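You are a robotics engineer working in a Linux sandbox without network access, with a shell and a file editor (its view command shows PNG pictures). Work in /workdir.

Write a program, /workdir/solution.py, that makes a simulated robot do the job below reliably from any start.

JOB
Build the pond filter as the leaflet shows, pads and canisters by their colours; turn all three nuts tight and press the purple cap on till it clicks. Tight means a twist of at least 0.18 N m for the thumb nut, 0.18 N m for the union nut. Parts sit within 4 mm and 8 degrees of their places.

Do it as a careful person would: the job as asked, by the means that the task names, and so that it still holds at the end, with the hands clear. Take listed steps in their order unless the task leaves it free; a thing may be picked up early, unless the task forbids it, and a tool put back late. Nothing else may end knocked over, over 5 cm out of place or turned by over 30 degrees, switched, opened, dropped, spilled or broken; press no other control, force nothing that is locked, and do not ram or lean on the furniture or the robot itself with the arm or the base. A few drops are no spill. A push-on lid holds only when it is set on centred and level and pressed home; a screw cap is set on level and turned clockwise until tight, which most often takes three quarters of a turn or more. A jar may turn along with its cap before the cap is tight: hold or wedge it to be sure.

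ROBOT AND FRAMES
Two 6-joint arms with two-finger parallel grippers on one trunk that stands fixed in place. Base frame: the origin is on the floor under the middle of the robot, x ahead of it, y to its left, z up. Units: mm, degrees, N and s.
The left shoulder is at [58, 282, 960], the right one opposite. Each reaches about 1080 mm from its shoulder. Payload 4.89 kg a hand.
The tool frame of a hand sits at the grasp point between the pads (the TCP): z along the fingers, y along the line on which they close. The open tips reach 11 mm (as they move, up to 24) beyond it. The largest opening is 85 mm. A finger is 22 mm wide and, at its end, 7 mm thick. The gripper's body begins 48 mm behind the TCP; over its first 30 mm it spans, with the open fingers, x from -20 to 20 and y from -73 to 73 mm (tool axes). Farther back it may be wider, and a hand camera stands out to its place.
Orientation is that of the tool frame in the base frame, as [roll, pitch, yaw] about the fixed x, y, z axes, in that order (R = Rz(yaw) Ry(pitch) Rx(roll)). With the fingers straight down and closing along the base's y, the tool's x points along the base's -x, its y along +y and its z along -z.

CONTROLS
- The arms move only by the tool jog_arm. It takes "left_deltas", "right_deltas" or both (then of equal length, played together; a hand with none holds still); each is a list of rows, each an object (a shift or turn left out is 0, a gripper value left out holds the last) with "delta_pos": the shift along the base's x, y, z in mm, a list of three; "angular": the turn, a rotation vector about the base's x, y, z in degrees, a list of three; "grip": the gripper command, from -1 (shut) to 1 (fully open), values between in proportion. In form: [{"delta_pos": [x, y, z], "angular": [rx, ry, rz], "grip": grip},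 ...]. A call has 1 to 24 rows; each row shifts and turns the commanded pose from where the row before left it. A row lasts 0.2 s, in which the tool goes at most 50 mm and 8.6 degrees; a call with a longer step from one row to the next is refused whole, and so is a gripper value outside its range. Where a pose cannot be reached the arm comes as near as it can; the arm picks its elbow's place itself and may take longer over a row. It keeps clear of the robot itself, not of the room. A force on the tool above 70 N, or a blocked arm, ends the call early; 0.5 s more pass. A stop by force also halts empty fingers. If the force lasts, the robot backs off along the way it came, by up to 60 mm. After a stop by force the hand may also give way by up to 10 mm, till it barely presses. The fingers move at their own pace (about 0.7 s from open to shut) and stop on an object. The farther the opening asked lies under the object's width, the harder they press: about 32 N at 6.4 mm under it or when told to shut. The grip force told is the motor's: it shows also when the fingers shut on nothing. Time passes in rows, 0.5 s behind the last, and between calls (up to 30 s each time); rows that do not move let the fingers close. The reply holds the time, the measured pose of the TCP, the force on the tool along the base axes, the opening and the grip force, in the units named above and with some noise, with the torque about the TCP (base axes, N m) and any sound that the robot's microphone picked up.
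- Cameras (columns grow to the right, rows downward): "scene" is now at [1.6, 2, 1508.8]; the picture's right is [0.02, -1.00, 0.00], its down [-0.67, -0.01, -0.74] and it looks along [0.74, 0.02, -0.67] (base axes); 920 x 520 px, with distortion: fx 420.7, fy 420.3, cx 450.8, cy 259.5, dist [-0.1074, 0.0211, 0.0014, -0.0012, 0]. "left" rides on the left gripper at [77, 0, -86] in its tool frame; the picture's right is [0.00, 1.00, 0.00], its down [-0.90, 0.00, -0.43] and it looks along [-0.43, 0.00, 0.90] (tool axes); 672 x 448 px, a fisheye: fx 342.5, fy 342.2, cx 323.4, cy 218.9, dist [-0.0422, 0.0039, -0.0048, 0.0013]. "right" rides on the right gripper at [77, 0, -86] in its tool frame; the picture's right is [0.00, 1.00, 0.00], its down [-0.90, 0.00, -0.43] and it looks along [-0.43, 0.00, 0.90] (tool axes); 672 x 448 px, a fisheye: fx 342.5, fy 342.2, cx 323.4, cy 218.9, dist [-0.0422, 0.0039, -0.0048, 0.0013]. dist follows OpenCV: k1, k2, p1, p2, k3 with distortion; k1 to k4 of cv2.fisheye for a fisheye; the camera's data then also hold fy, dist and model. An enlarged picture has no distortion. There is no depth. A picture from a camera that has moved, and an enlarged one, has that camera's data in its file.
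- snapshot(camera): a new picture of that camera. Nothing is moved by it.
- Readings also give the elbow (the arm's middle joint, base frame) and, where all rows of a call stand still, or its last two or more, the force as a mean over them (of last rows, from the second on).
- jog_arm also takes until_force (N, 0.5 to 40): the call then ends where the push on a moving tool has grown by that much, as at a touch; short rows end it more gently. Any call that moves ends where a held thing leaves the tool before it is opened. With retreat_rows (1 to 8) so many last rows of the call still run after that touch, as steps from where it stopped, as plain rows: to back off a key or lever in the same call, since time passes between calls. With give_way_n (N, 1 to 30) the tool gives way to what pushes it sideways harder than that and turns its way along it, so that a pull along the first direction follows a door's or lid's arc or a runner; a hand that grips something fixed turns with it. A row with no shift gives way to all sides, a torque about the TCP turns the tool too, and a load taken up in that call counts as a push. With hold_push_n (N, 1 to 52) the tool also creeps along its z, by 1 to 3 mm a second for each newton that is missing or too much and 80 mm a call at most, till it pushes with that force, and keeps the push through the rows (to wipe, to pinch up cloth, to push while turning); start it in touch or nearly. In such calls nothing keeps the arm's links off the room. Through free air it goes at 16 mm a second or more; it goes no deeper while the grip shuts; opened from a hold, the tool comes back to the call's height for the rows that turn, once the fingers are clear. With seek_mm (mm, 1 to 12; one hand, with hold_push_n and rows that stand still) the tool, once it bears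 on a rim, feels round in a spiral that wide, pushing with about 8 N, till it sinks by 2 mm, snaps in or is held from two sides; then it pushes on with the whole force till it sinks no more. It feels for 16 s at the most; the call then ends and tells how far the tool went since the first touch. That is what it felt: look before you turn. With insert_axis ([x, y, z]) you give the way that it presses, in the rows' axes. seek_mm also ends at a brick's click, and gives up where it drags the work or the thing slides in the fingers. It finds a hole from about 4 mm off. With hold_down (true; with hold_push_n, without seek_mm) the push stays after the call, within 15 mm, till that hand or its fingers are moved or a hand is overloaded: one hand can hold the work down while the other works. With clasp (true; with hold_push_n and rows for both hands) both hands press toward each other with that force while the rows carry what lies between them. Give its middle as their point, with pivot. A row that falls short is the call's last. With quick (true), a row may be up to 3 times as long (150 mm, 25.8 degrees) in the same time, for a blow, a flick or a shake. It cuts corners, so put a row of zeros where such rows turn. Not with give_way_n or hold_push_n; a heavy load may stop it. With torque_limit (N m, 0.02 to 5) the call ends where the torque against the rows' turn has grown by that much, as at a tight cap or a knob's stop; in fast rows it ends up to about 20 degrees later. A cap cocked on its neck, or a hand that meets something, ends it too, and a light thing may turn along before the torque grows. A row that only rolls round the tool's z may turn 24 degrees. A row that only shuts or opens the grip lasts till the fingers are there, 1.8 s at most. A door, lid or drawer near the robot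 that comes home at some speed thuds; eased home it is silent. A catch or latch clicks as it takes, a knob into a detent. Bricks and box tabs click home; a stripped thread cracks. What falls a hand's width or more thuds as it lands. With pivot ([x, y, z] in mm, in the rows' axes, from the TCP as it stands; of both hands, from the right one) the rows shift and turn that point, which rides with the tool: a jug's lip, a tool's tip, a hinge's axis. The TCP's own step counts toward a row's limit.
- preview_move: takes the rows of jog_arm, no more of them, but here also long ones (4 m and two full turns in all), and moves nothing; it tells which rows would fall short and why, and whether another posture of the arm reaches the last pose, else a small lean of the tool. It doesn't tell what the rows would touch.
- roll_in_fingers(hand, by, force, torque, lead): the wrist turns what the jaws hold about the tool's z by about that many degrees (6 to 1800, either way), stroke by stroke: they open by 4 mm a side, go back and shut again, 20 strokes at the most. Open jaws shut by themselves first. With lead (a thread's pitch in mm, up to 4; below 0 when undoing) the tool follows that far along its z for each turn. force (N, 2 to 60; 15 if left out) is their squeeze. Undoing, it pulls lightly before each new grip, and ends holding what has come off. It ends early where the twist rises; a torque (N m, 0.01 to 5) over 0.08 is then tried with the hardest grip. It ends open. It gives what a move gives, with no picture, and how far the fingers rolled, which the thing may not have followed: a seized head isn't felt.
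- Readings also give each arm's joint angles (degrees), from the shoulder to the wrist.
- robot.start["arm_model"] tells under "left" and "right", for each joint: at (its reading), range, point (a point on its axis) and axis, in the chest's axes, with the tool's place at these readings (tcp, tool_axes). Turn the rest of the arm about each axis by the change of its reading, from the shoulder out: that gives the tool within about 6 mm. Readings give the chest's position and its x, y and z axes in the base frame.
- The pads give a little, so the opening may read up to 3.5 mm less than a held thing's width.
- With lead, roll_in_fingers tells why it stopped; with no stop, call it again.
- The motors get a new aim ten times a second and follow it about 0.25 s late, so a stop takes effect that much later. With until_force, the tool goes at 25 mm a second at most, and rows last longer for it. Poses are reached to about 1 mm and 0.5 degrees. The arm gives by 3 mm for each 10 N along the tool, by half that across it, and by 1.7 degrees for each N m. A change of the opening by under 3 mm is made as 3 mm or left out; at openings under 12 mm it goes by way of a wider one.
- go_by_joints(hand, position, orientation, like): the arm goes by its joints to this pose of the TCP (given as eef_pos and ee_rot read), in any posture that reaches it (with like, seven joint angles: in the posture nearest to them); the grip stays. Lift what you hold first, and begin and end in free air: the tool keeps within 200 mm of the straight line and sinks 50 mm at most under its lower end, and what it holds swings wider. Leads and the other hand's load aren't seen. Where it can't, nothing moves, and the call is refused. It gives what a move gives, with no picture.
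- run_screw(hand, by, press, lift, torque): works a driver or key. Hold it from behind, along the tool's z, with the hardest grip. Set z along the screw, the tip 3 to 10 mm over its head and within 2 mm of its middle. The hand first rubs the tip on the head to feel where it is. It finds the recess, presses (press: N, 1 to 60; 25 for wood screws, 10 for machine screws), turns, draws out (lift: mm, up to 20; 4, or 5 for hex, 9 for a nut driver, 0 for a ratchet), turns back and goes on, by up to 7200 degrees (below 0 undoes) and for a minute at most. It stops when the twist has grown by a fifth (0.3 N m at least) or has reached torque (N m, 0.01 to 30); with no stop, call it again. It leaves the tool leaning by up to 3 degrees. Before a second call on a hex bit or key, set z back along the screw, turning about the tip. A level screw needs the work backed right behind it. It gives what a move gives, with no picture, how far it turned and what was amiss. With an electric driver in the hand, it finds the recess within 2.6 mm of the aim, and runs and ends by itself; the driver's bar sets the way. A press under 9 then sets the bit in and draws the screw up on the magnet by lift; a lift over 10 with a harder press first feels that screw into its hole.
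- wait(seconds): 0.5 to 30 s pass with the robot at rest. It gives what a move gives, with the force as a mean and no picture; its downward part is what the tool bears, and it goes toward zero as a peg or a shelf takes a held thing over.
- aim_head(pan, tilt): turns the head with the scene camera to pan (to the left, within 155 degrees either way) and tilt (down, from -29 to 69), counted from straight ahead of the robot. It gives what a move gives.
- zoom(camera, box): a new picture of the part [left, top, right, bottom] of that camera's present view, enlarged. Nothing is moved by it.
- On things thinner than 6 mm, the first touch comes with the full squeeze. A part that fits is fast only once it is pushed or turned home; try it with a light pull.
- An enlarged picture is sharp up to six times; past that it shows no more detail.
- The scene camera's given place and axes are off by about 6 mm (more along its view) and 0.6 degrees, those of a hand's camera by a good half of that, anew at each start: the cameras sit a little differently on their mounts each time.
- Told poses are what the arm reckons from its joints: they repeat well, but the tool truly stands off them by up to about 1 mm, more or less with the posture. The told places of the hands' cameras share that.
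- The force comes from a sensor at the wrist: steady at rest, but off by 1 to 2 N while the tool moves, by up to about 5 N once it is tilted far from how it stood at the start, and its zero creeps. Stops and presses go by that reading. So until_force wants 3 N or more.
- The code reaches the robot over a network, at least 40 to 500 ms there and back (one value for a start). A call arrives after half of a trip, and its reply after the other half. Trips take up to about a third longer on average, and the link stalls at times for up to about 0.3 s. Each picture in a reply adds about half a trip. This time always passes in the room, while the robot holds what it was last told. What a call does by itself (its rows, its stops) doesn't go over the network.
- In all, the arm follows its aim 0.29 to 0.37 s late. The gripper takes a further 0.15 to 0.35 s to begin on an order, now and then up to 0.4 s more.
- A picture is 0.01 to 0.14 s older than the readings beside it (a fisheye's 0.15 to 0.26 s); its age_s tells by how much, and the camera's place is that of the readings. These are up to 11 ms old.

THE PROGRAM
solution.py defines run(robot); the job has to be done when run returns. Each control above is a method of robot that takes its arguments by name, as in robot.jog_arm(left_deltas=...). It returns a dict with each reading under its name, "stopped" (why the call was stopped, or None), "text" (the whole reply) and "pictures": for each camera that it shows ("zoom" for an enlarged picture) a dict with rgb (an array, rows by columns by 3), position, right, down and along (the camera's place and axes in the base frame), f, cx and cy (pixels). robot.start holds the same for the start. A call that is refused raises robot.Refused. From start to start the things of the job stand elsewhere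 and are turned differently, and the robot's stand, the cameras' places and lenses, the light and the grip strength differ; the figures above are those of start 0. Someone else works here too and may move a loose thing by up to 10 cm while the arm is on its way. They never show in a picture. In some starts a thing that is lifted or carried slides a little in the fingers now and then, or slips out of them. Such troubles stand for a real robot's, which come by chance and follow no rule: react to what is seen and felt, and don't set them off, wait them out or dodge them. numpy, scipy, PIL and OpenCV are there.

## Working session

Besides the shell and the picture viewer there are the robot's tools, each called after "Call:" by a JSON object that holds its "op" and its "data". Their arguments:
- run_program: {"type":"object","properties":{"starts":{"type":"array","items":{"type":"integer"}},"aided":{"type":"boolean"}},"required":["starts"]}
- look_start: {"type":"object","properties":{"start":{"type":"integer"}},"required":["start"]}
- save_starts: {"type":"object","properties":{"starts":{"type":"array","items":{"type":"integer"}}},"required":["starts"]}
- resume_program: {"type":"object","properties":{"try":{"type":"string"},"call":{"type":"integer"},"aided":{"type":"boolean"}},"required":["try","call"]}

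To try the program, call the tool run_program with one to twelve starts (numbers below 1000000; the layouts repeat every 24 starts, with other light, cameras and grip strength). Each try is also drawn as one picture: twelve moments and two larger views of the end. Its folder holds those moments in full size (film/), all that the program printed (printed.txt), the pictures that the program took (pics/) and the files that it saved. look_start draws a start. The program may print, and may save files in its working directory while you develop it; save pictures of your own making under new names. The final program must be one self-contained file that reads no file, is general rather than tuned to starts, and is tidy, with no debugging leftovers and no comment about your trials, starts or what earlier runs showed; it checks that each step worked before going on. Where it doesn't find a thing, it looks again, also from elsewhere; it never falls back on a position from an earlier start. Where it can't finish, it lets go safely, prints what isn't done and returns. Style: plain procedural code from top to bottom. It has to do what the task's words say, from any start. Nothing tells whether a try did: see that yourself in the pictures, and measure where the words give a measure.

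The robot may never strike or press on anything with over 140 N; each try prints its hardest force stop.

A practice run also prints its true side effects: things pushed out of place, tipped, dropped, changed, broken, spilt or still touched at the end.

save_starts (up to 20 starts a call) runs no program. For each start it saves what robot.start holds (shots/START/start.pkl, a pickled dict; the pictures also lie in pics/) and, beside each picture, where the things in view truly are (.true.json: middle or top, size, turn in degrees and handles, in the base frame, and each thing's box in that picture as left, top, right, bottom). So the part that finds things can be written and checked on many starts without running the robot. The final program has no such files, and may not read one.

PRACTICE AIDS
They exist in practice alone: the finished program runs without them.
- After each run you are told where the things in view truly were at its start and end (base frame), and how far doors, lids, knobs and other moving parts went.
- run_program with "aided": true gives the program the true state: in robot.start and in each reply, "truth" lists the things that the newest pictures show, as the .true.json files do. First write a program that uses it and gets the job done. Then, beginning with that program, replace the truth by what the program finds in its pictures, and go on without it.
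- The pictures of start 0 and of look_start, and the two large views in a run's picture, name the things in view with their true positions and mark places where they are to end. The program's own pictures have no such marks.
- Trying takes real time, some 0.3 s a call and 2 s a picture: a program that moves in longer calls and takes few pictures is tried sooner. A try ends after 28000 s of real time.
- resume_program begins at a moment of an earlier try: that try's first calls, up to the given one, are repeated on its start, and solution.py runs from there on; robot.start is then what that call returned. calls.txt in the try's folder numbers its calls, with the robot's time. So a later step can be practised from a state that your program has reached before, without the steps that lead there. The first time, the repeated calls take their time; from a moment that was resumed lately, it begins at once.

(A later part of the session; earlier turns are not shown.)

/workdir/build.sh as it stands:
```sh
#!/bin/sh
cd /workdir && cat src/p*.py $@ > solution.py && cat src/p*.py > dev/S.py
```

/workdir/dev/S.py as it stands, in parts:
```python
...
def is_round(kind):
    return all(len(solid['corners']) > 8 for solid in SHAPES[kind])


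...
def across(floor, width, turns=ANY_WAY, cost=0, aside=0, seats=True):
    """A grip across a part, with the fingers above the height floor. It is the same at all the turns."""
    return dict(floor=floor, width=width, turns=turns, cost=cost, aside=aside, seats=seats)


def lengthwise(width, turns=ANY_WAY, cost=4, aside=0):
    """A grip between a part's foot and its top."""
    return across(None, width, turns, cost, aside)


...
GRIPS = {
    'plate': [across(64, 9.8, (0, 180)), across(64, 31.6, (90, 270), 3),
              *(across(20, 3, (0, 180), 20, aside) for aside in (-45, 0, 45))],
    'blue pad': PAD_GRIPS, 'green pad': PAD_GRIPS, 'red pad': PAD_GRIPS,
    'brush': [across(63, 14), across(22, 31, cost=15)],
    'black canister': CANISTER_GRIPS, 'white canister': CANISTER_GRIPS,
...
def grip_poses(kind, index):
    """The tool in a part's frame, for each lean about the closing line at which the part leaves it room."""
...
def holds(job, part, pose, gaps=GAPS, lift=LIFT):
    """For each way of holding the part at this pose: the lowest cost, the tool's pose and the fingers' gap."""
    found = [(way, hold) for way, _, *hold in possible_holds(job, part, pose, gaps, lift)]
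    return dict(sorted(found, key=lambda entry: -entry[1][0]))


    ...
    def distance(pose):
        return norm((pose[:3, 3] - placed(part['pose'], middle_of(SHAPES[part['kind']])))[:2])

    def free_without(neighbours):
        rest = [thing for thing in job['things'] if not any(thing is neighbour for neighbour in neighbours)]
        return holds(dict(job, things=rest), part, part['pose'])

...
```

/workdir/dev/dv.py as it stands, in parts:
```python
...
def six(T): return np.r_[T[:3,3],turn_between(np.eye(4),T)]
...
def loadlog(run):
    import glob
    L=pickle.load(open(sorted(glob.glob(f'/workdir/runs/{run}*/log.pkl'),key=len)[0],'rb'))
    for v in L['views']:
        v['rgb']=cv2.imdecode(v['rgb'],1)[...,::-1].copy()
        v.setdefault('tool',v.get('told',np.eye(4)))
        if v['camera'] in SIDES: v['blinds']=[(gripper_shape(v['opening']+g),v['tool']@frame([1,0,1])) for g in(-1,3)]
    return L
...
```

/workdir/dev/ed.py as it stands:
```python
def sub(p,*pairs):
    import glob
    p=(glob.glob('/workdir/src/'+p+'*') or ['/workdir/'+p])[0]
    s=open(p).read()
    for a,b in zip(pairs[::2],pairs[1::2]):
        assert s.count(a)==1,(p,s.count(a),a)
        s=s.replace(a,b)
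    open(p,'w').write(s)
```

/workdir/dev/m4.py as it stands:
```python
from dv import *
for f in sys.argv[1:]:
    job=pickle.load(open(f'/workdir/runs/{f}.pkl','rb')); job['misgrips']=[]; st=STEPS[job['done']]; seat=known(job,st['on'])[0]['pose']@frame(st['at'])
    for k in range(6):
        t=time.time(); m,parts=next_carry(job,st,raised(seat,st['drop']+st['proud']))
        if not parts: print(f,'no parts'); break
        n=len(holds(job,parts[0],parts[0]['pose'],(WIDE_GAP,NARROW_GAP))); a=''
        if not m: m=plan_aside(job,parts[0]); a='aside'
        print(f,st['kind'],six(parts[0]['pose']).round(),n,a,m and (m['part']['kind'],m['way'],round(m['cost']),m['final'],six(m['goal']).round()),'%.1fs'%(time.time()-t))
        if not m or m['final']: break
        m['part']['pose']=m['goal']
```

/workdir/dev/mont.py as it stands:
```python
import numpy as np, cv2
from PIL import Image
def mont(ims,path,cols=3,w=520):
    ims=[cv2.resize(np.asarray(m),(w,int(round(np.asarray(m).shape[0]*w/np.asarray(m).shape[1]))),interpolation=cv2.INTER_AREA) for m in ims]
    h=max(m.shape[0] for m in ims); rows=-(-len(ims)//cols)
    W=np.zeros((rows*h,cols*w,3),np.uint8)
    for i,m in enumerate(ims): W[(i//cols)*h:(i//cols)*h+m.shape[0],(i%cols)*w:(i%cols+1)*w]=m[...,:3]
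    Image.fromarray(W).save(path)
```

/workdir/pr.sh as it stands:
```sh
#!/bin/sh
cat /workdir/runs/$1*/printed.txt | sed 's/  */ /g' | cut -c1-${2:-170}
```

Call:
{"op": "resume_program", "data": {"try": "026_start14", "call": 514, "aided": true}}

```text
start 14: the program ran to its end; ended at 1440 s after 13 calls; force stops 0; side effects: none; picture: runs/033_start14/film.png
truly, at the start (base frame, mm): filter brush middle [662.0, 403.0, 781.0], turned 18.0 degrees; filter brush middle [867.0, 590.0, 781.0], turned -80.0 degrees; filter brush middle [1051.0, 338.0, 781.0], turned -22.0 degrees; filter brush middle [729.0, 317.0, 781.0], turned -164.0 degrees; slotted plate middle [950.0, 528.0, 787.0], turned -85.0 degrees; slotted plate middle [953.0, 480.0, 787.0], turned -85.0 degrees; coarse foam pad middle [869.0, 371.0, 781.0], turned -80.0 degrees; medium foam pad middle [922.0, 295.0, 781.0], turned -101.0 degrees; fine foam pad middle [803.0, 535.0, 781.0], turned 2.0 degrees; zeolite canister middle [720.0, -140.0, 781.0], turned -56.0 degrees; carbon canister middle [645.0, -168.0, 781.0], turned 56.0 degrees; filter lid middle [744.0, 93.0, 769.0], turned -90.0 degrees; quartz sleeve middle [965.0, -147.0, 792.0], turned -56.0 degrees; ultraviolet lamp middle [880.0, -212.0, 796.0], turned -99.0 degrees; hose tail middle [869.0, -279.0, 794.0], turned -99.0 degrees; thumb nut middle [740.0, -254.0, 753.0], turned -112.0 degrees
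truly, at the end (base frame, mm): filter brush middle [920.0, 164.0, 787.0], turned 49.0 degrees; filter brush middle [861.0, 201.0, 787.0], turned -96.0 degrees; filter brush middle [920.0, 201.0, 787.0], turned -105.0 degrees; slotted plate middle [891.0, 141.0, 787.0], turned -90.0 degrees; slotted plate middle [890.0, 41.0, 787.0], turned 90.0 degrees; coarse foam pad middle [890.0, 120.0, 787.0], turned -90.0 degrees; medium foam pad middle [890.0, 91.0, 787.0], turned -90.0 degrees; fine foam pad middle [890.0, 62.0, 787.0], turned -90.0 degrees; zeolite canister middle [852.0, 8.0, 787.0], turned -39.0 degrees; carbon canister middle [927.0, 8.0, 787.0], turned 72.0 degrees; filter lid middle [890.0, 100.0, 835.0], turned -90.0 degrees; quartz sleeve middle [965.0, -147.0, 792.0], turned -56.0 degrees; ultraviolet lamp middle [880.0, -212.0, 796.0], turned -99.0 degrees; hose tail middle [906.0, -50.0, 750.0], turned 31.0 degrees; thumb nut middle [890.0, 241.0, 834.0], turned -149.0 degrees; thumb nut middle [890.0, -41.0, 834.0], turned -103.0 degrees
```

```bash
cd /workdir && ./pr.sh 033 | grep -v '^ m '
```

```text
 plan hose tail [918. -73. 753.] None 0.5s
 SCOUR 2 hose tail [885. -60.] 0.79 [906. -50. 750.] t97 TRUE[ 0.4 0.3 -0.1] y31 t97 4s
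 plan hose tail [918. -73. 753.] None 0.4s
 ASIDE None
 PUSH None 15s
== hose tail (0, 83, 34.1) False call 527 t=1439
 
```

```bash
cd /workdir/dev && python - <<'EOF'
from ed import sub
sub('p6','''# Held by its handle''','''def by_foot(floor, width):
    """A grip across the foot of a part that has fallen over."""
    return across(floor, width, cost=20, seats=False)


# Held by its handle''',
"[across(63, 16), across(22, 38, cost=4)]","[across(63, 16), across(22, 38, cost=4), by_foot(-1, 38)]",
"across(22, 31, cost=15)]","across(22, 31, cost=15), by_foot(-3, 31)]",
"[across(32, 28), lengthwise(47)]","[across(32, 28), lengthwise(47), by_foot(-8, 24)]",
"[across(25, 16), lengthwise(51)]","[across(25, 16), lengthwise(51), by_foot(-11, 16)]",
"across(45, 23, cost=4)]","across(45, 23, cost=4), by_foot(4, 23)]",
"across(50, 13, cost=4)]","across(50, 13, cost=4), by_foot(4, 13)]")
EOF
cd .. && ./build.sh && cd dev && cat > g10.py <<'EOF'
from dv import *
for k in GRIPS:
    if GRIPS[k][-1]['cost']==20 and is_round(k): print(k,list(grip_poses(k,len(GRIPS[k])-1))[::3])
r=[]
for n in (1,2):
    for job,p in pickle.load(open(f'/tmp/cases{n}.pkl','rb')): r.append(len(holds(job,p,p['pose'])))
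print(r,np.mean(np.array(r)>0))
EOF
python g10.py; python m4.py 026_start14/job514
```

```text
brush [-180, -165, -150, -135, -120, -105, -90, -75, -60, 50, 65, 80, 95, 110, 125, 140, 155, 170]
black canister [-180, -165, -150, -135, -120, -105, -90, -75, -60, 70, 85, 100, 115, 130, 145, 160, 175]
white canister [-180, -165, -150, -135, -120, -105, -90, -75, -60, 70, 85, 100, 115, 130, 145, 160, 175]
thumb nut [-180, -165, -150, -135, -120, -105, -90, -75, -60, 70, 85, 100, 115, 130, 145, 160, 175]
hose tail [-180, -165, -150, -135, -120, -105, -90, 100, 115, 130, 145, 160, 175]
sleeve [-180, -165, -150, -135, -120, -105, -90, -75, -60, 60, 75, 90, 105, 120, 135, 150, 165]
lamp [-180, -165, -150, -135, -120, -105, -90, -75, -60, 50, 65, 80, 95, 110, 125, 140, 155, 170]
[0, 27, 0, 8, 0, 0, 0, 0, 17, 0, 0, 0, 39, 0, 0, 0, 0, 0, 0, 0, 6, 0, 0, 0, 0, 0, 0, 0, 0, 0, 0, 0, 0, 0, 0, 12, 0, 0, 0, 38, 1, 0, 0, 0, 0, 0, 0, 0, 0, 4, 0, 0, 0, 30, 0] 0.18181818181818182
026_start14/job514 hose tail [918. -73. 753. -87. -42.   4.] 0 aside None 1.2s
```

```bash
cd /workdir/dev && python -c "
from dv import *
L=loadlog('033_start14'); V=L['views']
cv2.imwrite('../pics/a.png',np.hstack([v['rgb'][...,::-1] for v in (V[3],V[5])]))
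job=pickle.load(open('../runs/026_start14/job514.pkl','rb'))
for t in job['things']:
    if t['kind'] in('tube rack','sleeve','lamp','cap','union nut','hose tail'): print(t['kind'],six(inv(job['box']['pose'])@t['pose']).round())
"
```

```text
cap [-102. -209.    0.   -0.   -0.    0.]
union nut [-241. -407.    0.   -0.   -0.   -0.]
tube rack [  -9. -312.    0.   -0.    0.  171.]
lamp [ -10. -312.    6.   -0.    0.  171.]
sleeve [  75. -247.    0.    0.   -0. -105.]
hose tail [  28. -172.   13.  -87.  -42.    4.]
```

View /workdir/pics/a.png

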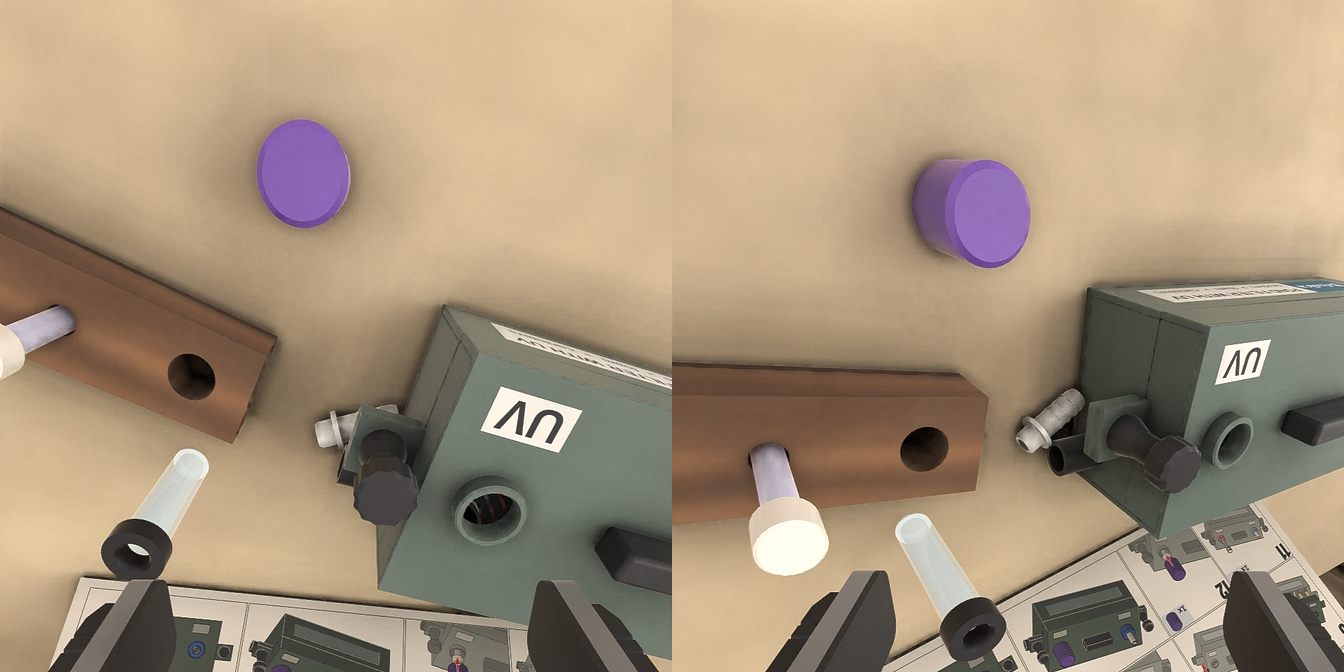

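```bash
cd /workdir/dev && python - <<'EOF'
from ed import sub
sub('p6',"    for thing in (near or [part]) if free_without(near) else []:\n",
"    for thing in (near or [part]) if free_without(near) else [thing for thing in near if distance(thing['pose']) < 140]:\n")
EOF
cd .. && ./build.sh dev/log.py && sed -n 60,400p src/p5_search.py && cat src/p4_edges.py
```

```text
    for _, hull in patches(view, shape, pose):
        cv2.fillConvexPoly(mask, np.round(hull).astype(np.int32), 1)
    return cv2.dilate(mask, np.ones((5, 5), np.uint8)) > 0


def rays_through(view, spots):
    spots = np.atleast_2d(spots)
    return np.c_[(spots - view['centre']) / view['f'], np.ones(len(spots))] @ view['pose'][:3, :3].T


def on_level(view, spots, height):
    """The points at a height that are seen at the given pixels."""
    rays, eye = rays_through(view, spots), view['pose'][:3, 3]
    return eye + rays * (height - eye[2]) / np.minimum(rays[:, 2:], -1e-3)


def in_work_area(points):
    return ((points > WORK_AREA.min(0)) & (points < WORK_AREA.max(0)))[:, :2].all(1)


def pixel_grid(view, step):
    rows, columns = view['rgb'].shape[:2]
    return np.mgrid[step // 2:columns:step, step // 2:rows:step].reshape(2, -1).T


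def colour_maps(view, table, things):
    """For each colour, how likely each pixel shows it."""
    logs = np.log(cv2.GaussianBlur(view['rgb'].astype(np.float32), (0, 0), .8) + 12)
    tones = np.dstack([logs.mean(2), logs[..., 0] - logs[..., 1], logs[..., 2] - logs[..., 1]])
    blind = np.any([silhouette(view, shape, pose) for shape, pose in view['blinds'] + [([], np.eye(4))]], 0)
    covered = np.any([blind] + [silhouette(view, SHAPES[thing['kind']], thing['pose']) for thing in things], 0)
    grid = pixel_grid(view, 5)
    columns, rows = grid[in_work_area(on_level(view, grid, table)) & ~covered[grid[:, 1], grid[:, 0]]].T
    samples = tones[rows, columns] if len(rows) > 50 else tones.reshape(-1, 3)
    for _ in range(2):
        distance = norm((samples - np.median(samples, 0)) / COLOURS['table'][1], axis=1)
        samples = samples[distance <= np.percentile(distance, 70)]
    tones -= np.median(samples, 0)
    maps = {name: (1 + (((tones - mean) / spread) ** 2).sum(2, dtype=np.float32) / 6) ** -5
            for name, (mean, spread) in COLOURS.items()}
    total = sum(maps.values()) + 2e-4
    maps = {name: likely / total * ~blind for name, likely in maps.items()}
    maps['paper'] = maps['white'] + .5 * maps['slate']
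    maps['known'] = blind.astype(np.float32)
    return maps


def colours_of(kind):
    return {solid['colour'] for solid in SHAPES[kind]} - {None}


def explain(view, maps, thing):
    """Takes a known thing out of the colour maps."""
    mask, colours = silhouette(view, SHAPES[thing['kind']], thing['pose']), colours_of(thing['kind'])
    for colour in colours | {'paper'} | ({'white', 'black', 'slate'} if 'paper' in colours else set()):
        maps[colour][mask] = 0
    maps['known'][mask] = 1


def match(view, maps, shape, pose, slack):
    """Slides a shape's coloured silhouette by up to slack pixels; gives the best merit and its pose."""
    parts = [(colour, hull) for colour, hull in patches(view, shape, pose) if colour]
    spots = np.vstack([hull[:, 0] for _, hull in parts])
    low, size = spots.min(0).astype(int) - 5, np.ptp(spots, axis=0).astype(int) + 11
    if size.max() > 700:
        return 0, pose
    colours = sorted({colour for colour, _ in parts})
    canvas = np.zeros(size[::-1], np.uint8)
    for colour, hull in parts:
        cv2.fillConvexPoly(canvas, np.round(16 * (hull - low)).astype(np.int32), 1 + colours.index(colour), shift=4)
    shift = np.c_[np.eye(2), slack - low]
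    near = {name: cv2.warpAffine(maps[name], shift, size + 2 * slack, flags=cv2.INTER_NEAREST)
            for name in colours + ['table', 'known']}
    areas = [(canvas == 1 + index).astype(np.float32) for index in range(len(colours))]
    roots = np.sqrt([area.sum() + 1 for area in areas])
    filled = [cv2.matchTemplate(near[colour] - near['table'], area, cv2.TM_CCORR) / root ** 2
              for colour, area, root in zip(colours, areas, roots)]
    inside = np.minimum(np.average(filled, 0, roots), .1 + 2 * np.min(filled, 0))
    ring = ((cv2.dilate(canvas, np.ones((9, 9), np.uint8)) > 0) & (canvas == 0)).astype(np.float32)
    setting = np.maximum(near['table'], .8 * near['known']) - near[colours[roots.argmax()]]
    merit = inside * (.5 + .5 * cv2.matchTemplate(setting, ring, cv2.TM_CCORR) / ring.sum())
    _, best, _, spot = cv2.minMaxLoc(merit)
    middle = placed(pose, middle_of(shape))
    moved = on_level(view, pixels(view, placed(inv(view['pose']), middle)) + spot - slack, middle[2])
    return best * in_work_area(moved)[0], frame(moved[0] - middle) @ pose


def search(view, maps, table, kind, tip):
    """The best merits and poses for a thing of this kind anywhere on the table."""
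    shape, step = SHAPES[kind], int(view['f'] / 8)
    colour = max((solid for solid in shape if solid['colour']), key=lambda solid: solid['volume'])['colour']
    poses = stances(kind, tip)
    grid = pixel_grid(view, step)
    middles = on_level(view, grid, table + placed(poses[0], middle_of(shape))[2])
    amounts = cv2.blur(maps[colour], (step, step))[grid[:, 1], grid[:, 0]] * step ** 2
    needed = sum(solid['volume'] for solid in shape) ** (2 / 3) * (view['f'] / norm(middles - view['pose'][:3, 3], axis=1)) ** 2
    found = [(0, poses[0])]
    for middle in middles[(amounts > .2 * needed) & in_work_area(middles + [50, 0, 0])]:
        found += [match(view, maps, shape, frame(middle - placed(pose, middle_of(shape))) @ pose, step // 2 + 2)
                  for pose in poses]
    return [match(view, maps, shape, pose, 4) for _, pose in best_of(found, 12)]


def best_of(results, count):
    return sorted(results, key=lambda result: -result[0])[:count]


def among(view, things):
    """The view with these things as further blinds."""
    return dict(view, blinds=view['blinds'] + [(SHAPES[thing['kind']], thing['pose']) for thing in things])


def slot_poses(things, kind):
    rack, slots = SLOTS.get(kind, (None, []))
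    poses = [thing['pose'] @ frame(slot) for thing in things if thing['kind'] == rack for slot in slots]
    return [pose for pose in poses if all(norm((pose - thing['pose'])[:2, 3]) > 12 for thing in things if thing['kind'] != rack)]


def survey(views, table, things, kinds):
    """Adds to things those of the listed kinds that the first view shows; the others help to measure."""
    maps = colour_maps(views[0], table, things)
    for thing in things:
        explain(views[0], maps, thing)
    for kind in kinds:
        usual = 90 if kind == 'thumb nut' else 0
        slack = 1.5 + np.ptp(corners_of(SHAPES[kind])) / 70
        found = [(0, None)]
        for odds, tip in ((2, None), (1, usual), (.6, 90 - usual)):
            if tip is None:
                matches = [match(views[0], maps, SHAPES[kind], pose, 1) for pose in slot_poses(things, kind)]
            elif found[0][0] < .5 * odds and not (tip and kind in FIXTURES + ('lid',)):
                matches = search(views[0], maps, table, kind, tip)
            else:
                break
            for merit, pose in best_of(matches, 4):
                if merit > .1:
                    pose, share = measure([among(view, things) for view in views], SHAPES[kind], pose,
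                                          [slack, slack, .01, .01, .01, 4], reach=4 * slack)
                    found = best_of(found + [(odds * np.sqrt(merit) * share ** 2, pose)], 1)
        if found[0][0] > .12:
            things.append(dict(kind=kind, pose=found[0][1], seated=False))
            explain(views[0], maps, things[-1])


# ---------------------------------------------------------------- finding a part in any pose

CELL, CELLS = 4, np.array([100, 100, 48])


def halved(view):
    return dict(view, rgb=cv2.resize(view['rgb'], None, fx=.5, fy=.5, interpolation=cv2.INTER_AREA),
                f=view['f'] / 2, centre=(view['centre'] - .5) / 2)


def rendering(view, things):
    """For each pixel, the depth and the colour of the nearest known thing or blind."""
    depth, colour = np.full(view['rgb'].shape[:2], np.inf), np.full(view['rgb'].shape[:2], 'table', 'U6')
    for shape, pose in among(view, things)['blinds']:
        eye = placed(inv(pose), view['pose'][:3, 3])
        for solid in shape:
            if solid['volume'] or solid['colour']:
                rows, columns = silhouette(view, [solid], pose).nonzero()
                slopes = rays_through(view, np.c_[columns, rows]) @ pose[:3, :3] @ solid['normals'].T + 1e-9
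                crossing = (solid['offsets'] - solid['normals'] @ eye) / slopes
                enter, leave = np.where(slopes < 0, crossing, 0).max(1), np.where(slopes > 0, crossing, np.inf).min(1)
                hit = enter < np.minimum(leave, depth[rows, columns]) + .5
                depth[rows[hit], columns[hit]] = enter[hit]
                colour[rows[hit], columns[hit]] = solid['colour'] or 'paper'
    return depth, colour


def votes(view, table, things, kind):
    """For each pixel, how much it speaks for a further thing of this kind, and up to what depth."""
    maps, (depth, expected) = colour_maps(view, table, things), rendering(view, things)
    colours = colours_of(kind)
    alike = cv2.dilate(np.isin(expected, [*colours, 'paper']).astype(np.uint8), np.ones((3, 3), np.uint8))
    return np.minimum(3 * sum(maps[colour] for colour in colours) - 1.5, 1 - .9 * alike), depth


def occupancy(views, table, things, kind, corner):
    """For each cell of a grid, how well the views agree that it is part of a thing of this kind."""
    points = corner + CELL * np.indices(CELLS).reshape(3, -1).T
    total, sights = np.zeros((2, len(points)))
    for view in map(halved, views):
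        vote, depth = votes(view, table, things, kind)
        seen = placed(inv(view['pose']), points)
        spots = pixels(view, seen).round().astype(int)
        columns, rows = np.clip(spots, 0, np.array(vote.shape[::-1]) - 1).T
        visible = (columns == spots[:, 0]) & (rows == spots[:, 1]) & (seen[:, 2] < depth[rows, columns])
        total += visible * vote[rows, columns]
        sights += visible
    return np.clip((total - .6) / (sights + .6), -.5, 1).reshape(CELLS)


def free_poses(views, table, things, kind, place):
    """The likeliest poses near a place for a thing of this kind, which may lie or lean in any way."""
    shape, random = SHAPES[kind], np.random.default_rng(0)
    corner = np.array([*(place[:2] - CELL * CELLS[:2] / 2), table - CELL])
    filled = occupancy(views, table, things, kind, corner)
    filled[..., 0] = -1
    filled, cells = ndimage.gaussian_filter(filled, .6), np.argwhere(filled > .3)
    if len(cells) < 30:
        return []
    cloud = random.uniform(corners_of(shape).min(0) - 11, corners_of(shape).max(0) + 11, (20000, 3))
    gaps, middle = outside(shape, cloud), middle_of(shape)
    body, shell = cloud[gaps < 0][:150] - middle, cloud[abs(gaps - 8) < 3][:150] - middle

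    def merit(spots, turns):
        points = np.vstack([body, shell]) @ turns.as_matrix().transpose(0, 2, 1) + spots[:, None] - corner
        values = filled[tuple(np.clip(points / CELL + .5, 0, CELLS - 1).astype(int).T)]
        return values[:150].mean(0) - .4 * values[150:].mean(0)

    spots, turns = corner + CELL * random.choice(cells, 6000), Rotation.from_quat(random.normal(size=(6000, 4)))
    best = np.argsort(-merit(spots, turns))[:80]
    for size in np.geomspace(20, 1.5, 24):
        steps = random.normal(size=(len(best) * 40, 6)) * size
        steps[::40] = 0
        spots = spots[best.repeat(40)] + .35 * steps[:, :3]
        turns = Rotation.from_rotvec(steps[:, 3:], degrees=True) * turns[best.repeat(40)]
        merits = merit(spots, turns)
        best = merits.reshape(-1, 40).argmax(1) + 40 * np.arange(len(best))
    poses = []
    for index in sorted(best[merits[best] > max(.2, .6 * merits.max())], key=lambda index: -merits[index]):
        pose = frame(spots[index], turns[index].as_rotvec(degrees=True)) @ frame(-middle)
        if all(outside(shape, placed(inv(other) @ pose, corners_of(shape))).max() > 5 for other in poses):
            poses.append(pose)
    return poses[:6]


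def plausible(views, table, shape, pose):
    """Whether a shape at this pose is above the table, and enough of it in sight to trust its fit."""
    points = placed(pose, surface_points(shape, 6))
    return (placed(pose, corners_of(shape))[:, 2].min() > table - 3
            and np.mean([in_sight(view, placed(inv(view['pose']), points)) for view in views]) > .25)


def scour(views, table, things, kind, place):
    """The share and the pose of the best fit near a place for a thing of this kind."""
    shape = SHAPES[kind]
    reverse = frame([0, 0, corners_of(shape)[:, 2].max()], [180, 0, 0]) if is_round(kind) else frame(turn=180 * UP)
    poses = [pose @ flip for pose in free_poses(views, table, things, kind, place) for flip in (np.eye(4), reverse)]
    poses += [pose for pose in slot_poses(things, kind) if norm(pose[:3, 3] - place) < 200]
    views = [among(view, things) for view in views]
    fits = [measure(views, shape, pose, [3, 3, 3, 6, 6, 6], reach=14)[::-1] for pose in poses]
    fits += [measure(views, shape, pose, [2, 2, 2, 3, 3, 3])[::-1] for _, pose in best_of(fits, 3)]
    return best_of([(0, None)] + [(share, pose) for share, pose in fits if plausible(views, table, shape, pose)], 1)[0]


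# ---------------------------------------------------------------- measuring by edges

SAMPLES = np.arange(-16, 17)


def in_sight(view, seen):
    """Which points, given in the camera's frame, are in the picture and not covered by a blind."""
    spots = pixels(view, seen)
    clear = (seen[:, 2] > 20) & (spots > 5).all(1) & (spots < np.array(view['rgb'].shape[1::-1]) - 6).all(1)
    for shape, pose in view['blinds']:
        local = inv(pose) @ view['pose']
        extent = pixels(view, placed(inv(local), corners_of(shape)))
        near = clear & ((spots > extent.min(0)) & (spots < extent.max(0))).all(1)
        if near.any():
            clear[near] = ~hidden(placed(local, seen[near]), local[:3, 3], shape)
    return clear


def probe(view, shape, seen, guess, reach):
    """Scans the picture across the visible outline of a shape, up to reach on either side.

    For each outline point it gives the place and clarity of the edges met, how the point moves
    with the guess, and the noise to be expected, all counted in steps of the scan.
    """
    pose = seen(guess)
    eye = inv(pose)[:3, 3]
    points, directions = outline(shape, eye, 1 + np.ptp(corners_of(shape)) / 80)
    keep = in_sight(view, placed(pose, points)) & ~hidden(points, eye, shape)
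    if keep.sum() < 8:
        return None
    points, spots = points[keep], pixels(view, placed(pose, points[keep]))
    along = unit(pixels(view, placed(pose, points + .1 * directions[keep])) - spots)
    across = along[:, ::-1] * [1, -1]
    scale = view['f'] / np.median(placed(pose, points)[:, 2])
    stride = max(.5, reach * scale / 16)
    scan = spots[:, None] + stride * np.arange(-18, 19)[:, None] * across[:, None]
    (left, top), (right, bottom) = np.maximum(scan.min((0, 1)).astype(int) - 9, 0), scan.max((0, 1)).astype(int) + 9
    soft = cv2.GaussianBlur(view['rgb'][top:bottom, left:right].astype(np.float32), (0, 0), max(1, .8 * stride))
    scan -= [left, top]
    colours = np.mean([cv2.remap(soft, (scan + shift * along[:, None]).astype(np.float32), None, cv2.INTER_CUBIC,
                                 borderMode=cv2.BORDER_REPLICATE) for shift in (-2, 0, 2)], 0)
    change = norm(colours[:, 2:] - colours[:, :-2], axis=2) / (colours[:, 1:-1].mean(2) + 40) / min(2 * stride, 2.5)
    before, clarity, after = change[:, :-2], change[:, 1:-1], change[:, 2:]
    places = SAMPLES + np.clip(.5 * (before - after) / np.minimum(before - 2 * clarity + after, -1e-9), -1, 1)
    clarity = clarity * ((clarity >= before) & (clarity > after) & (clarity > .02))
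    slopes = np.stack([((pixels(view, placed(seen(guess + step), points)) - spots) * across).sum(1)
                       for step in .001 * np.eye(len(guess))], 1) / .001 / stride
    return places, clarity, slopes, np.full(len(points), np.hypot(.8, .3 * scale) / stride)


def fit(sightings, spread, reach):
    """Finds the corrections, expected within spread, that lay outlines onto the edges in pictures.

    A sighting is a view, a shape, and a function from the corrections to the shape's pose in the
    camera's frame. It also gives the share of the outlines that lies on edges in the end.
    """
    spread = np.asarray(spread, float)
    guess, share = np.zeros(len(spread)), 0
    for stage, width in enumerate(np.geomspace(reach, 2, 5)):
        scans = [scan for scan in (probe(*sighting, guess, width) for sighting in sightings) if scan]
        if not scans:
            return guess, 0
        places, clarity, slopes, noise = (np.concatenate(column) for column in zip(*scans))
        rows, step = np.arange(len(noise)), np.zeros(len(spread))
        if stage == 0 and len(spread) <= 9:
            step = boldest_step(clarity, slopes, spread)
        independent = min(.3, 20 * 3 ** stage / len(noise))
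        for window in (6, 5, 4, 3, 2.5, 2):
            window = np.maximum(window, 1.5 * noise)
            misses = places - (slopes @ step)[:, None]
            chosen = (np.sqrt(clarity) * np.exp(-.5 * (misses / window[:, None]) ** 2)).argmax(1)
            miss, trust = misses[rows, chosen], np.minimum(clarity[rows, chosen] / .08, 1)
            weighted = slopes.T * (independent * trust / (1 + (miss / window) ** 2) ** 2 / (window / 1.5) ** 2)
            step += np.linalg.solve(weighted @ slopes + np.diag(spread ** -2),
                                    weighted @ miss - (guess + step) / spread ** 2)
        guess, share = guess + step, np.mean(trust * (abs(miss) < 1.5 * noise))
    return guess, share


def boldest_step(clarity, slopes, spread):
    """Of many corrections drawn from spread, the one that brings the most outline near to edges."""
    draws = np.random.default_rng(0).normal(size=(1500, len(spread))) * spread
    draws[0] = 0
    best = np.zeros((1, len(spread)))
    for size, blur in ((1, 1.5), (.3, 1), (.1, .8)):
        merit = cv2.GaussianBlur(np.sqrt(np.minimum(clarity, .3)), (9, 1), blur)
        merit[:, [0, -1]] = merit.mean()
        steps = np.resize(best, draws.shape) + size * draws
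        columns = np.clip(steps @ slopes.T + 16.5, 0, 32).astype(int)
        worth = merit[np.arange(len(merit)), columns].mean(1) * np.exp(-.01 * ((steps / spread) ** 2).sum(1))
        best = steps[np.argsort(-worth)[:10]]
    return best[0]


def measure(views, shape, pose, spread, axes=None, reach=8):
    """Refines a shape's pose, which may be off by spread along and about the axes of a frame.

    Three more values in spread tell by how much the first view's own place may be off.
    """
    if axes is None:
        axes = frame(placed(pose, middle_of(shape)))
    local = inv(axes) @ pose

    def sighting(view):
        base, unsure = inv(view['pose']) @ axes, view is views[0] and len(spread) > 6
        return view, shape, lambda guess: base @ frame(guess[:3] - (guess[6:] if unsure else 0), guess[3:6]) @ local

    best, share = fit([sighting(view) for view in views], spread, reach)
    return axes @ nudge(best) @ local, share
```

Call:
{"op": "run_program", "data": {"starts": [25,26,27,28,29,30,31,32], "aided": true}}

```text
start 25: the program ran to its end; ended at 1224 s after 498 calls; force stops 0; side effects: none; picture: runs/034_start25/film.png
truly, at the start (base frame, mm): filter brush middle [675.0, 288.0, 781.0], turned 34.0 degrees; filter brush middle [696.0, 529.0, 781.0], turned 156.0 degrees; filter brush middle [809.0, 544.0, 781.0], turned 131.0 degrees; filter brush middle [714.0, 412.0, 781.0], turned 45.0 degrees; slotted plate middle [958.0, 518.0, 787.0], turned -106.0 degrees; slotted plate middle [945.0, 472.0, 787.0], turned -106.0 degrees; coarse foam pad middle [908.0, 353.0, 781.0], turned -102.0 degrees; medium foam pad middle [791.0, 298.0, 781.0], turned -92.0 degrees; fine foam pad middle [929.0, 408.0, 781.0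], turned 92.0 degrees; zeolite canister middle [730.0, -166.0, 781.0], turned -83.0 degrees; carbon canister middle [666.0, -283.0, 781.0], turned 160.0 degrees; filter lid middle [715.0, 63.0, 769.0], turned -92.0 degrees; quartz sleeve middle [759.0, -257.0, 792.0], turned -106.0 degrees; ultraviolet lamp middle [897.0, -185.0, 796.0], turned -73.0 degrees; hose tail middle [916.0, -250.0, 794.0], turned -73.0 degrees; thumb nut middle [782.0, -195.0, 753.0], turned -84.0 degrees
truly, at the end (base frame, mm): filter brush middle [920.0, 200.0, 787.0], turned 94.0 degrees; filter brush middle [860.0, 200.0, 787.0], turned 49.0 degrees; filter brush middle [921.0, 164.0, 787.0], turned 161.0 degrees; filter brush middle [860.0, 165.0, 787.0], turned -61.0 degrees; slotted plate middle [889.0, 41.0, 787.0], turned -90.0 degrees; slotted plate middle [890.0, 141.0, 787.0], turned -90.0 degrees; coarse foam pad middle [890.0, 120.0, 787.0], turned -90.0 degrees; medium foam pad middle [890.0, 91.0, 787.0], turned -90.0 degrees; fine foam pad middle [890.0, 62.0, 787.0], turned 90.0 degrees; zeolite canister middle [851.0, 7.0, 787.0], turned -70.0 degrees; carbon canister middle [927.0, 8.0, 787.0], turned 175.0 degrees; filter lid middle [890.0, 99.0, 835.0], turned -90.0 degrees; quartz sleeve middle [890.0, 7.0, 809.0], turned -60.0 degrees; ultraviolet lamp middle [890.0, 7.0, 826.0], turned -30.0 degrees; hose tail middle [890.0, 182.0, 865.0], turned -60.0 degrees; thumb nut middle [889.0, -41.0, 834.0], turned -150.0 degrees

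start 26: the program ran to its end; ended at 1217 s after 515 calls; force stops 0; side effects: none; picture: runs/034_start26/film.png
truly, at the start (base frame, mm): filter brush middle [746.0, 443.0, 781.0], turned -161.0 degrees; filter brush middle [719.0, 377.0, 781.0], turned 26.0 degrees; filter brush middle [748.0, 521.0, 781.0], turned -109.0 degrees; filter brush middle [906.0, 362.0, 781.0], turned -175.0 degrees; slotted plate middle [963.0, 485.0, 787.0], turned -91.0 degrees; slotted plate middle [962.0, 437.0, 787.0], turned -91.0 degrees; coarse foam pad middle [808.0, 301.0, 781.0], turned -81.0 degrees; medium foam pad middle [915.0, 244.0, 781.0], turned 84.0 degrees; fine foam pad middle [1021.0, 343.0, 781.0], turned -54.0 degrees; zeolite canister middle [667.0, -115.0, 781.0], turned -88.0 degrees; carbon canister middle [716.0, -253.0, 781.0], turned 2.0 degrees; filter lid middle [712.0, 83.0, 769.0], turned -88.0 degrees; quartz sleeve middle [836.0, -454.0, 792.0], turned 175.0 degrees; ultraviolet lamp middle [952.0, -248.0, 796.0], turned -109.0 degrees; hose tail middle [929.0, -312.0, 794.0], turned -109.0 degrees; thumb nut middle [909.0, -400.0, 753.0], turned 75.0 degrees
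truly, at the end (base frame, mm): filter brush middle [920.0, 114.0, 787.0], turned -156.0 degrees; filter brush middle [861.0, 151.0, 787.0], turned -79.0 degrees; filter brush middle [920.0, 151.0, 787.0], turned 146.0 degrees; filter brush middle [860.0, 115.0, 787.0], turned 111.0 degrees; slotted plate middle [891.0, -9.0, 787.0], turned -90.0 degrees; slotted plate middle [891.0, 91.0, 787.0], turned -90.0 degrees; coarse foam pad middle [891.0, 70.0, 787.0], turned -90.0 degrees; medium foam pad middle [892.0, 41.0, 787.0], turned 91.0 degrees; fine foam pad middle [891.0, 12.0, 787.0], turned -90.0 degrees; zeolite canister middle [853.0, -42.0, 787.0], turned -88.0 degrees; carbon canister middle [929.0, -42.0, 787.0], turned 31.0 degrees; filter lid middle [890.0, 49.0, 835.0], turned -90.0 degrees; quartz sleeve middle [891.0, -43.0, 809.0], turned -138.0 degrees; ultraviolet lamp middle [891.0, -42.0, 826.0], turned -75.0 degrees; hose tail middle [890.0, 132.0, 865.0], turned -74.0 degrees; thumb nut middle [890.0, 191.0, 834.0], turned 162.0 degrees

start 27: the program ran to its end; ended at 683 s after 277 calls; force stops 0; side effects: none; picture: runs/034_start27/film.png
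truly, at the start (base frame, mm): filter brush middle [750.0, 246.0, 781.0], turned 85.0 degrees; filter brush middle [844.0, 251.0, 781.0], turned 105.0 degrees; filter brush middle [1044.0, 486.0, 781.0], turned -87.0 degrees; filter brush middle [728.0, 323.0, 781.0], turned -140.0 degrees; slotted plate middle [823.0, 511.0, 787.0], turned -76.0 degrees; slotted plate middle [835.0, 465.0, 787.0], turned -76.0 degrees; coarse foam pad middle [844.0, 301.0, 781.0], turned -91.0 degrees; medium foam pad middle [1022.0, 261.0, 781.0], turned -118.0 degrees; fine foam pad middle [890.0, 387.0, 781.0], turned -79.0 degrees; zeolite canister middle [735.0, -190.0, 781.0], turned -132.0 degrees; carbon canister middle [711.0, -277.0, 781.0], turned 138.0 degrees; filter lid middle [749.0, 46.0, 769.0], turned -92.0 degrees; quartz sleeve middle [793.0, -459.0, 792.0], turned -118.0 degrees; ultraviolet lamp middle [838.0, -250.0, 796.0], turned -88.0 degrees; hose tail middle [840.0, -318.0, 794.0], turned -88.0 degrees; thumb nut middle [998.0, -220.0, 753.0], turned 66.0 degrees
truly, at the end (base frame, mm): filter brush middle [750.0, 246.0, 781.0], turned 85.0 degrees; filter brush middle [844.0, 251.0, 781.0], turned 105.0 degrees; filter brush middle [1044.0, 486.0, 781.0], turned -87.0 degrees; filter brush middle [728.0, 323.0, 781.0], turned -140.0 degrees; slotted plate middle [940.0, 91.0, 787.0], turned -90.0 degrees; slotted plate middle [940.0, -9.0, 787.0], turned -90.0 degrees; coarse foam pad middle [940.0, 69.0, 787.0], turned -90.0 degrees; medium foam pad middle [941.0, 41.0, 787.0], turned -90.0 degrees; fine foam pad middle [737.0, 595.0, 781.0], turned -80.0 degrees; zeolite canister middle [735.0, -190.0, 781.0], turned -132.0 degrees; carbon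 canister middle [711.0, -277.0, 781.0], turned 138.0 degrees; filter lid middle [749.0, 46.0, 769.0], turned -92.0 degrees; quartz sleeve middle [793.0, -459.0, 792.0], turned -118.0 degrees; ultraviolet lamp middle [838.0, -250.0, 796.0], turned -88.0 degrees; hose tail middle [840.0, -318.0, 794.0], turned -88.0 degrees; thumb nut middle [998.0, -220.0, 753.0], turned 66.0 degrees

start 28: the program ran to its end; ended at 1345 s after 548 calls; force stops 0; side effects: none; picture: runs/034_start28/film.png
truly, at the start (base frame, mm): filter brush middle [820.0, 407.0, 781.0], turned 109.0 degrees; filter brush middle [954.0, 672.0, 781.0], turned -25.0 degrees; filter brush middle [720.0, 502.0, 781.0], turned -16.0 degrees; filter brush middle [787.0, 317.0, 781.0], turned 155.0 degrees; slotted plate middle [855.0, 545.0, 787.0], turned -89.0 degrees; slotted plate middle [856.0, 497.0, 787.0], turned -89.0 degrees; coarse foam pad middle [898.0, 351.0, 781.0], turned -90.0 degrees; medium foam pad middle [921.0, 290.0, 781.0], turned -92.0 degrees; fine foam pad middle [932.0, 438.0, 781.0], turned -86.0 degrees; zeolite canister middle [711.0, -103.0, 781.0], turned 3.0 degrees; carbon canister middle [759.0, -285.0, 781.0], turned 116.0 degrees; filter lid middle [760.0, 101.0, 769.0], turned -87.0 degrees; quartz sleeve middle [702.0, -218.0, 792.0], turned 160.0 degrees; ultraviolet lamp middle [930.0, -197.0, 796.0], turned -95.0 degrees; hose tail middle [923.0, -265.0, 794.0], turned -95.0 degrees; thumb nut middle [768.0, -146.0, 753.0], turned 92.0 degrees
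truly, at the end (base frame, mm): filter brush middle [908.0, 165.0, 787.0], turned 20.0 degrees; filter brush middle [969.0, 166.0, 787.0], turned -15.0 degrees; filter brush middle [969.0, 201.0, 787.0], turned 155.0 degrees; slotted plate middle [940.0, 41.0, 787.0], turned -90.0 degrees; slotted plate middle [939.0, 141.0, 787.0], turned -90.0 degrees; coarse foam pad middle [940.0, 120.0, 787.0], turned -90.0 degrees; medium foam pad middle [939.0, 91.0, 787.0], turned -90.0 degrees; fine foam pad middle [940.0, 63.0, 787.0], turned -90.0 degrees; zeolite canister middle [902.0, 8.0, 787.0], turned 20.0 degrees; carbon canister middle [978.0, 9.0, 787.0], turned 117.0 degrees; filter lid middle [939.0, 101.0, 835.0], turned -90.0 degrees; quartz sleeve middle [939.0, 9.0, 809.0], turned 162.0 degrees; ultraviolet lamp middle [940.0, 8.0, 826.0], turned -75.0 degrees; hose tail middle [939.0, 183.0, 865.0], turned -78.0 degrees; thumb nut middle [938.0, 241.0, 834.0], turned 65.0 degrees; thumb nut middle [940.0, -41.0, 834.0], turned -116.0 degrees

start 29: the program ran to its end; ended at 1270 s after 527 calls; force stops 0; side effects: none; picture: runs/034_start29/film.png
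truly, at the start (base frame, mm): filter brush middle [676.0, 442.0, 781.0], turned 91.0 degrees; filter brush middle [750.0, 456.0, 781.0], turned 117.0 degrees; filter brush middle [1008.0, 204.0, 781.0], turned 63.0 degrees; filter brush middle [634.0, 267.0, 781.0], turned 168.0 degrees; slotted plate middle [909.0, 475.0, 787.0], turned -111.0 degrees; slotted plate middle [892.0, 430.0, 787.0], turned -111.0 degrees; coarse foam pad middle [733.0, 313.0, 781.0], turned -159.0 degrees; medium foam pad middle [873.0, 230.0, 781.0], turned -92.0 degrees; fine foam pad middle [957.0, 338.0, 781.0], turned -103.0 degrees; zeolite canister middle [728.0, -326.0, 781.0], turned -57.0 degrees; carbon canister middle [650.0, -254.0, 781.0], turned 116.0 degrees; filter lid middle [714.0, 6.0, 769.0], turned -91.0 degrees; quartz sleeve middle [819.0, -283.0, 792.0], turned 150.0 degrees; ultraviolet lamp middle [917.0, -291.0, 796.0], turned -111.0 degrees; hose tail middle [892.0, -354.0, 794.0], turned -111.0 degrees; thumb nut middle [808.0, -445.0, 753.0], turned 135.0 degrees
truly, at the end (base frame, mm): filter brush middle [860.0, 65.0, 787.0], turned 0.0 degrees; filter brush middle [920.0, 65.0, 787.0], turned 117.0 degrees; filter brush middle [920.0, 100.0, 787.0], turned -12.0 degrees; filter brush middle [860.0, 100.0, 787.0], turned 78.0 degrees; slotted plate middle [890.0, -59.0, 787.0], turned -90.0 degrees; slotted plate middle [889.0, 41.0, 787.0], turned -90.0 degrees; coarse foam pad middle [890.0, 20.0, 787.0], turned -90.0 degrees; medium foam pad middle [890.0, -9.0, 787.0], turned -90.0 degrees; fine foam pad middle [890.0, -38.0, 787.0], turned -90.0 degrees; zeolite canister middle [853.0, -92.0, 787.0], turned -37.0 degrees; carbon canister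 middle [928.0, -93.0, 787.0], turned 130.0 degrees; filter lid middle [890.0, 0.0, 835.0], turned -90.0 degrees; quartz sleeve middle [890.0, -91.0, 809.0], turned 165.0 degrees; ultraviolet lamp middle [891.0, -91.0, 826.0], turned -90.0 degrees; hose tail middle [890.0, 84.0, 865.0], turned -105.0 degrees; thumb nut middle [890.0, -141.0, 834.0], turned -157.0 degrees

start 30: the program ran to its end; ended at 1308 s after 522 calls; force stops 0; side effects: none; picture: runs/034_start30/film.png
truly, at the start (base frame, mm): filter brush middle [665.0, 286.0, 781.0], turned -77.0 degrees; filter brush middle [688.0, 373.0, 781.0], turned 125.0 degrees; filter brush middle [902.0, 281.0, 781.0], turned -137.0 degrees; filter brush middle [664.0, 473.0, 781.0], turned -126.0 degrees; slotted plate middle [866.0, 497.0, 787.0], turned -112.0 degrees; slotted plate middle [848.0, 452.0, 787.0], turned -112.0 degrees; coarse foam pad middle [773.0, 301.0, 781.0], turned -68.0 degrees; medium foam pad middle [980.0, 311.0, 781.0], turned 171.0 degrees; fine foam pad middle [798.0, 370.0, 781.0], turned -97.0 degrees; zeolite canister middle [681.0, -156.0, 781.0], turned -81.0 degrees; carbon canister middle [743.0, -218.0, 781.0], turned -180.0 degrees; filter lid middle [679.0, 68.0, 769.0], turned -94.0 degrees; quartz sleeve middle [799.0, -185.0, 792.0], turned 118.0 degrees; ultraviolet lamp middle [895.0, -265.0, 796.0], turned -90.0 degrees; hose tail middle [895.0, -333.0, 794.0], turned -90.0 degrees; thumb nut middle [965.0, -451.0, 753.0], turned 58.0 degrees
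truly, at the end (base frame, mm): filter brush middle [860.0, 115.0, 787.0], turned -152.0 degrees; filter brush middle [861.0, 152.0, 787.0], turned 20.0 degrees; filter brush middle [920.0, 114.0, 787.0], turned -122.0 degrees; filter brush middle [920.0, 151.0, 787.0], turned 129.0 degrees; slotted plate middle [890.0, 91.0, 787.0], turned -90.0 degrees; slotted plate middle [891.0, -9.0, 787.0], turned -90.0 degrees; coarse foam pad middle [892.0, 71.0, 787.0], turned -90.0 degrees; medium foam pad middle [891.0, 41.0, 787.0], turned -90.0 degrees; fine foam pad middle [891.0, 12.0, 787.0], turned -90.0 degrees; zeolite canister middle [853.0, -42.0, 787.0], turned -81.0 degrees; carbon canister middle [928.0, -42.0, 787.0], turned -149.0 degrees; filter lid middle [890.0, 50.0, 835.0], turned -90.0 degrees; quartz sleeve middle [891.0, -42.0, 809.0], turned 134.0 degrees; ultraviolet lamp middle [891.0, -41.0, 826.0], turned -60.0 degrees; hose tail middle [890.0, 133.0, 865.0], turned -75.0 degrees; thumb nut middle [891.0, -91.0, 834.0], turned -149.0 degrees

start 31: the program ran to its end; ended at 1098 s after 490 calls; force stops 0; side effects: none; picture: runs/034_start31/film.png
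truly, at the start (base frame, mm): filter brush middle [731.0, 305.0, 781.0], turned 98.0 degrees; filter brush middle [944.0, 266.0, 781.0], turned -53.0 degrees; filter brush middle [1029.0, 423.0, 781.0], turned -89.0 degrees; filter brush middle [662.0, 295.0, 781.0], turned -131.0 degrees; slotted plate middle [876.0, 434.0, 787.0], turned -90.0 degrees; slotted plate middle [876.0, 386.0, 787.0], turned -90.0 degrees; coarse foam pad middle [787.0, 252.0, 781.0], turned 96.0 degrees; medium foam pad middle [906.0, 198.0, 781.0], turned -88.0 degrees; fine foam pad middle [827.0, 303.0, 781.0], turned -92.0 degrees; zeolite canister middle [660.0, -206.0, 781.0], turned -146.0 degrees; carbon canister middle [671.0, -273.0, 781.0], turned -176.0 degrees; filter lid middle [727.0, 1.0, 769.0], turned -86.0 degrees; quartz sleeve middle [837.0, -250.0, 792.0], turned -146.0 degrees; ultraviolet lamp middle [941.0, -277.0, 796.0], turned -107.0 degrees; hose tail middle [921.0, -342.0, 794.0], turned -107.0 degrees; thumb nut middle [819.0, -413.0, 753.0], turned 158.0 degrees
truly, at the end (base frame, mm): filter brush middle [921.0, 65.0, 787.0], turned 113.0 degrees; filter brush middle [920.0, 101.0, 787.0], turned -128.0 degrees; filter brush middle [859.0, 101.0, 787.0], turned -29.0 degrees; filter brush middle [860.0, 65.0, 787.0], turned 153.0 degrees; slotted plate middle [891.0, -59.0, 787.0], turned -90.0 degrees; slotted plate middle [890.0, 41.0, 787.0], turned -90.0 degrees; coarse foam pad middle [891.0, 21.0, 787.0], turned 90.0 degrees; medium foam pad middle [891.0, -8.0, 787.0], turned -90.0 degrees; fine foam pad middle [891.0, -38.0, 787.0], turned -90.0 degrees; zeolite canister middle [853.0, -92.0, 787.0], turned -131.0 degrees; carbon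 canister middle [927.0, -92.0, 787.0], turned -161.0 degrees; filter lid middle [891.0, -1.0, 835.0], turned -90.0 degrees; quartz sleeve middle [892.0, -93.0, 809.0], turned -145.0 degrees; ultraviolet lamp middle [892.0, -92.0, 826.0], turned -90.0 degrees; hose tail middle [891.0, 82.0, 865.0], turned -89.0 degrees; thumb nut middle [890.0, -141.0, 834.0], turned -163.0 degrees

start 32: the program ran to its end; ended at 800 s after 332 calls; force stops 0; side effects: none; picture: runs/034_start32/film.png
truly, at the start (base frame, mm): filter brush middle [752.0, 379.0, 781.0], turned 120.0 degrees; filter brush middle [1045.0, 398.0, 781.0], turned 113.0 degrees; filter brush middle [633.0, 222.0, 781.0], turned 95.0 degrees; filter brush middle [747.0, 520.0, 781.0], turned 44.0 degrees; slotted plate middle [948.0, 514.0, 787.0], turned -94.0 degrees; slotted plate middle [945.0, 466.0, 787.0], turned -94.0 degrees; coarse foam pad middle [793.0, 282.0, 781.0], turned -74.0 degrees; medium foam pad middle [943.0, 288.0, 781.0], turned -129.0 degrees; fine foam pad middle [879.0, 410.0, 781.0], turned -85.0 degrees; zeolite canister middle [706.0, -274.0, 781.0], turned -165.0 degrees; carbon canister middle [790.0, -271.0, 781.0], turned -137.0 degrees; filter lid middle [699.0, 24.0, 769.0], turned -90.0 degrees; quartz sleeve middle [671.0, -375.0, 792.0], turned 164.0 degrees; ultraviolet lamp middle [879.0, -269.0, 796.0], turned -97.0 degrees; hose tail middle [871.0, -336.0, 794.0], turned -97.0 degrees; thumb nut middle [750.0, -191.0, 753.0], turned 87.0 degrees
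truly, at the end (base frame, mm): filter brush middle [752.0, 379.0, 781.0], turned 120.0 degrees; filter brush middle [1045.0, 398.0, 781.0], turned 113.0 degrees; filter brush middle [633.0, 222.0, 781.0], turned 95.0 degrees; filter brush middle [747.0, 520.0, 781.0], turned 44.0 degrees; slotted plate middle [889.0, -9.0, 787.0], turned -90.0 degrees; slotted plate middle [890.0, 91.0, 787.0], turned -90.0 degrees; coarse foam pad middle [891.0, 70.0, 787.0], turned -90.0 degrees; medium foam pad middle [890.0, 41.0, 787.0], turned -90.0 degrees; fine foam pad middle [690.0, 305.0, 781.0], turned -87.0 degrees; zeolite canister middle [706.0, -274.0, 781.0], turned -165.0 degrees; carbon canister middle [790.0, -271.0, 781.0], turned -137.0 degrees; filter lid middle [699.0, 24.0, 769.0], turned -90.0 degrees; quartz sleeve middle [671.0, -375.0, 792.0], turned 164.0 degrees; ultraviolet lamp middle [879.0, -269.0, 796.0], turned -97.0 degrees; hose tail middle [871.0, -336.0, 794.0], turned -97.0 degrees; thumb nut middle [750.0, -191.0, 753.0], turned 87.0 degrees
```

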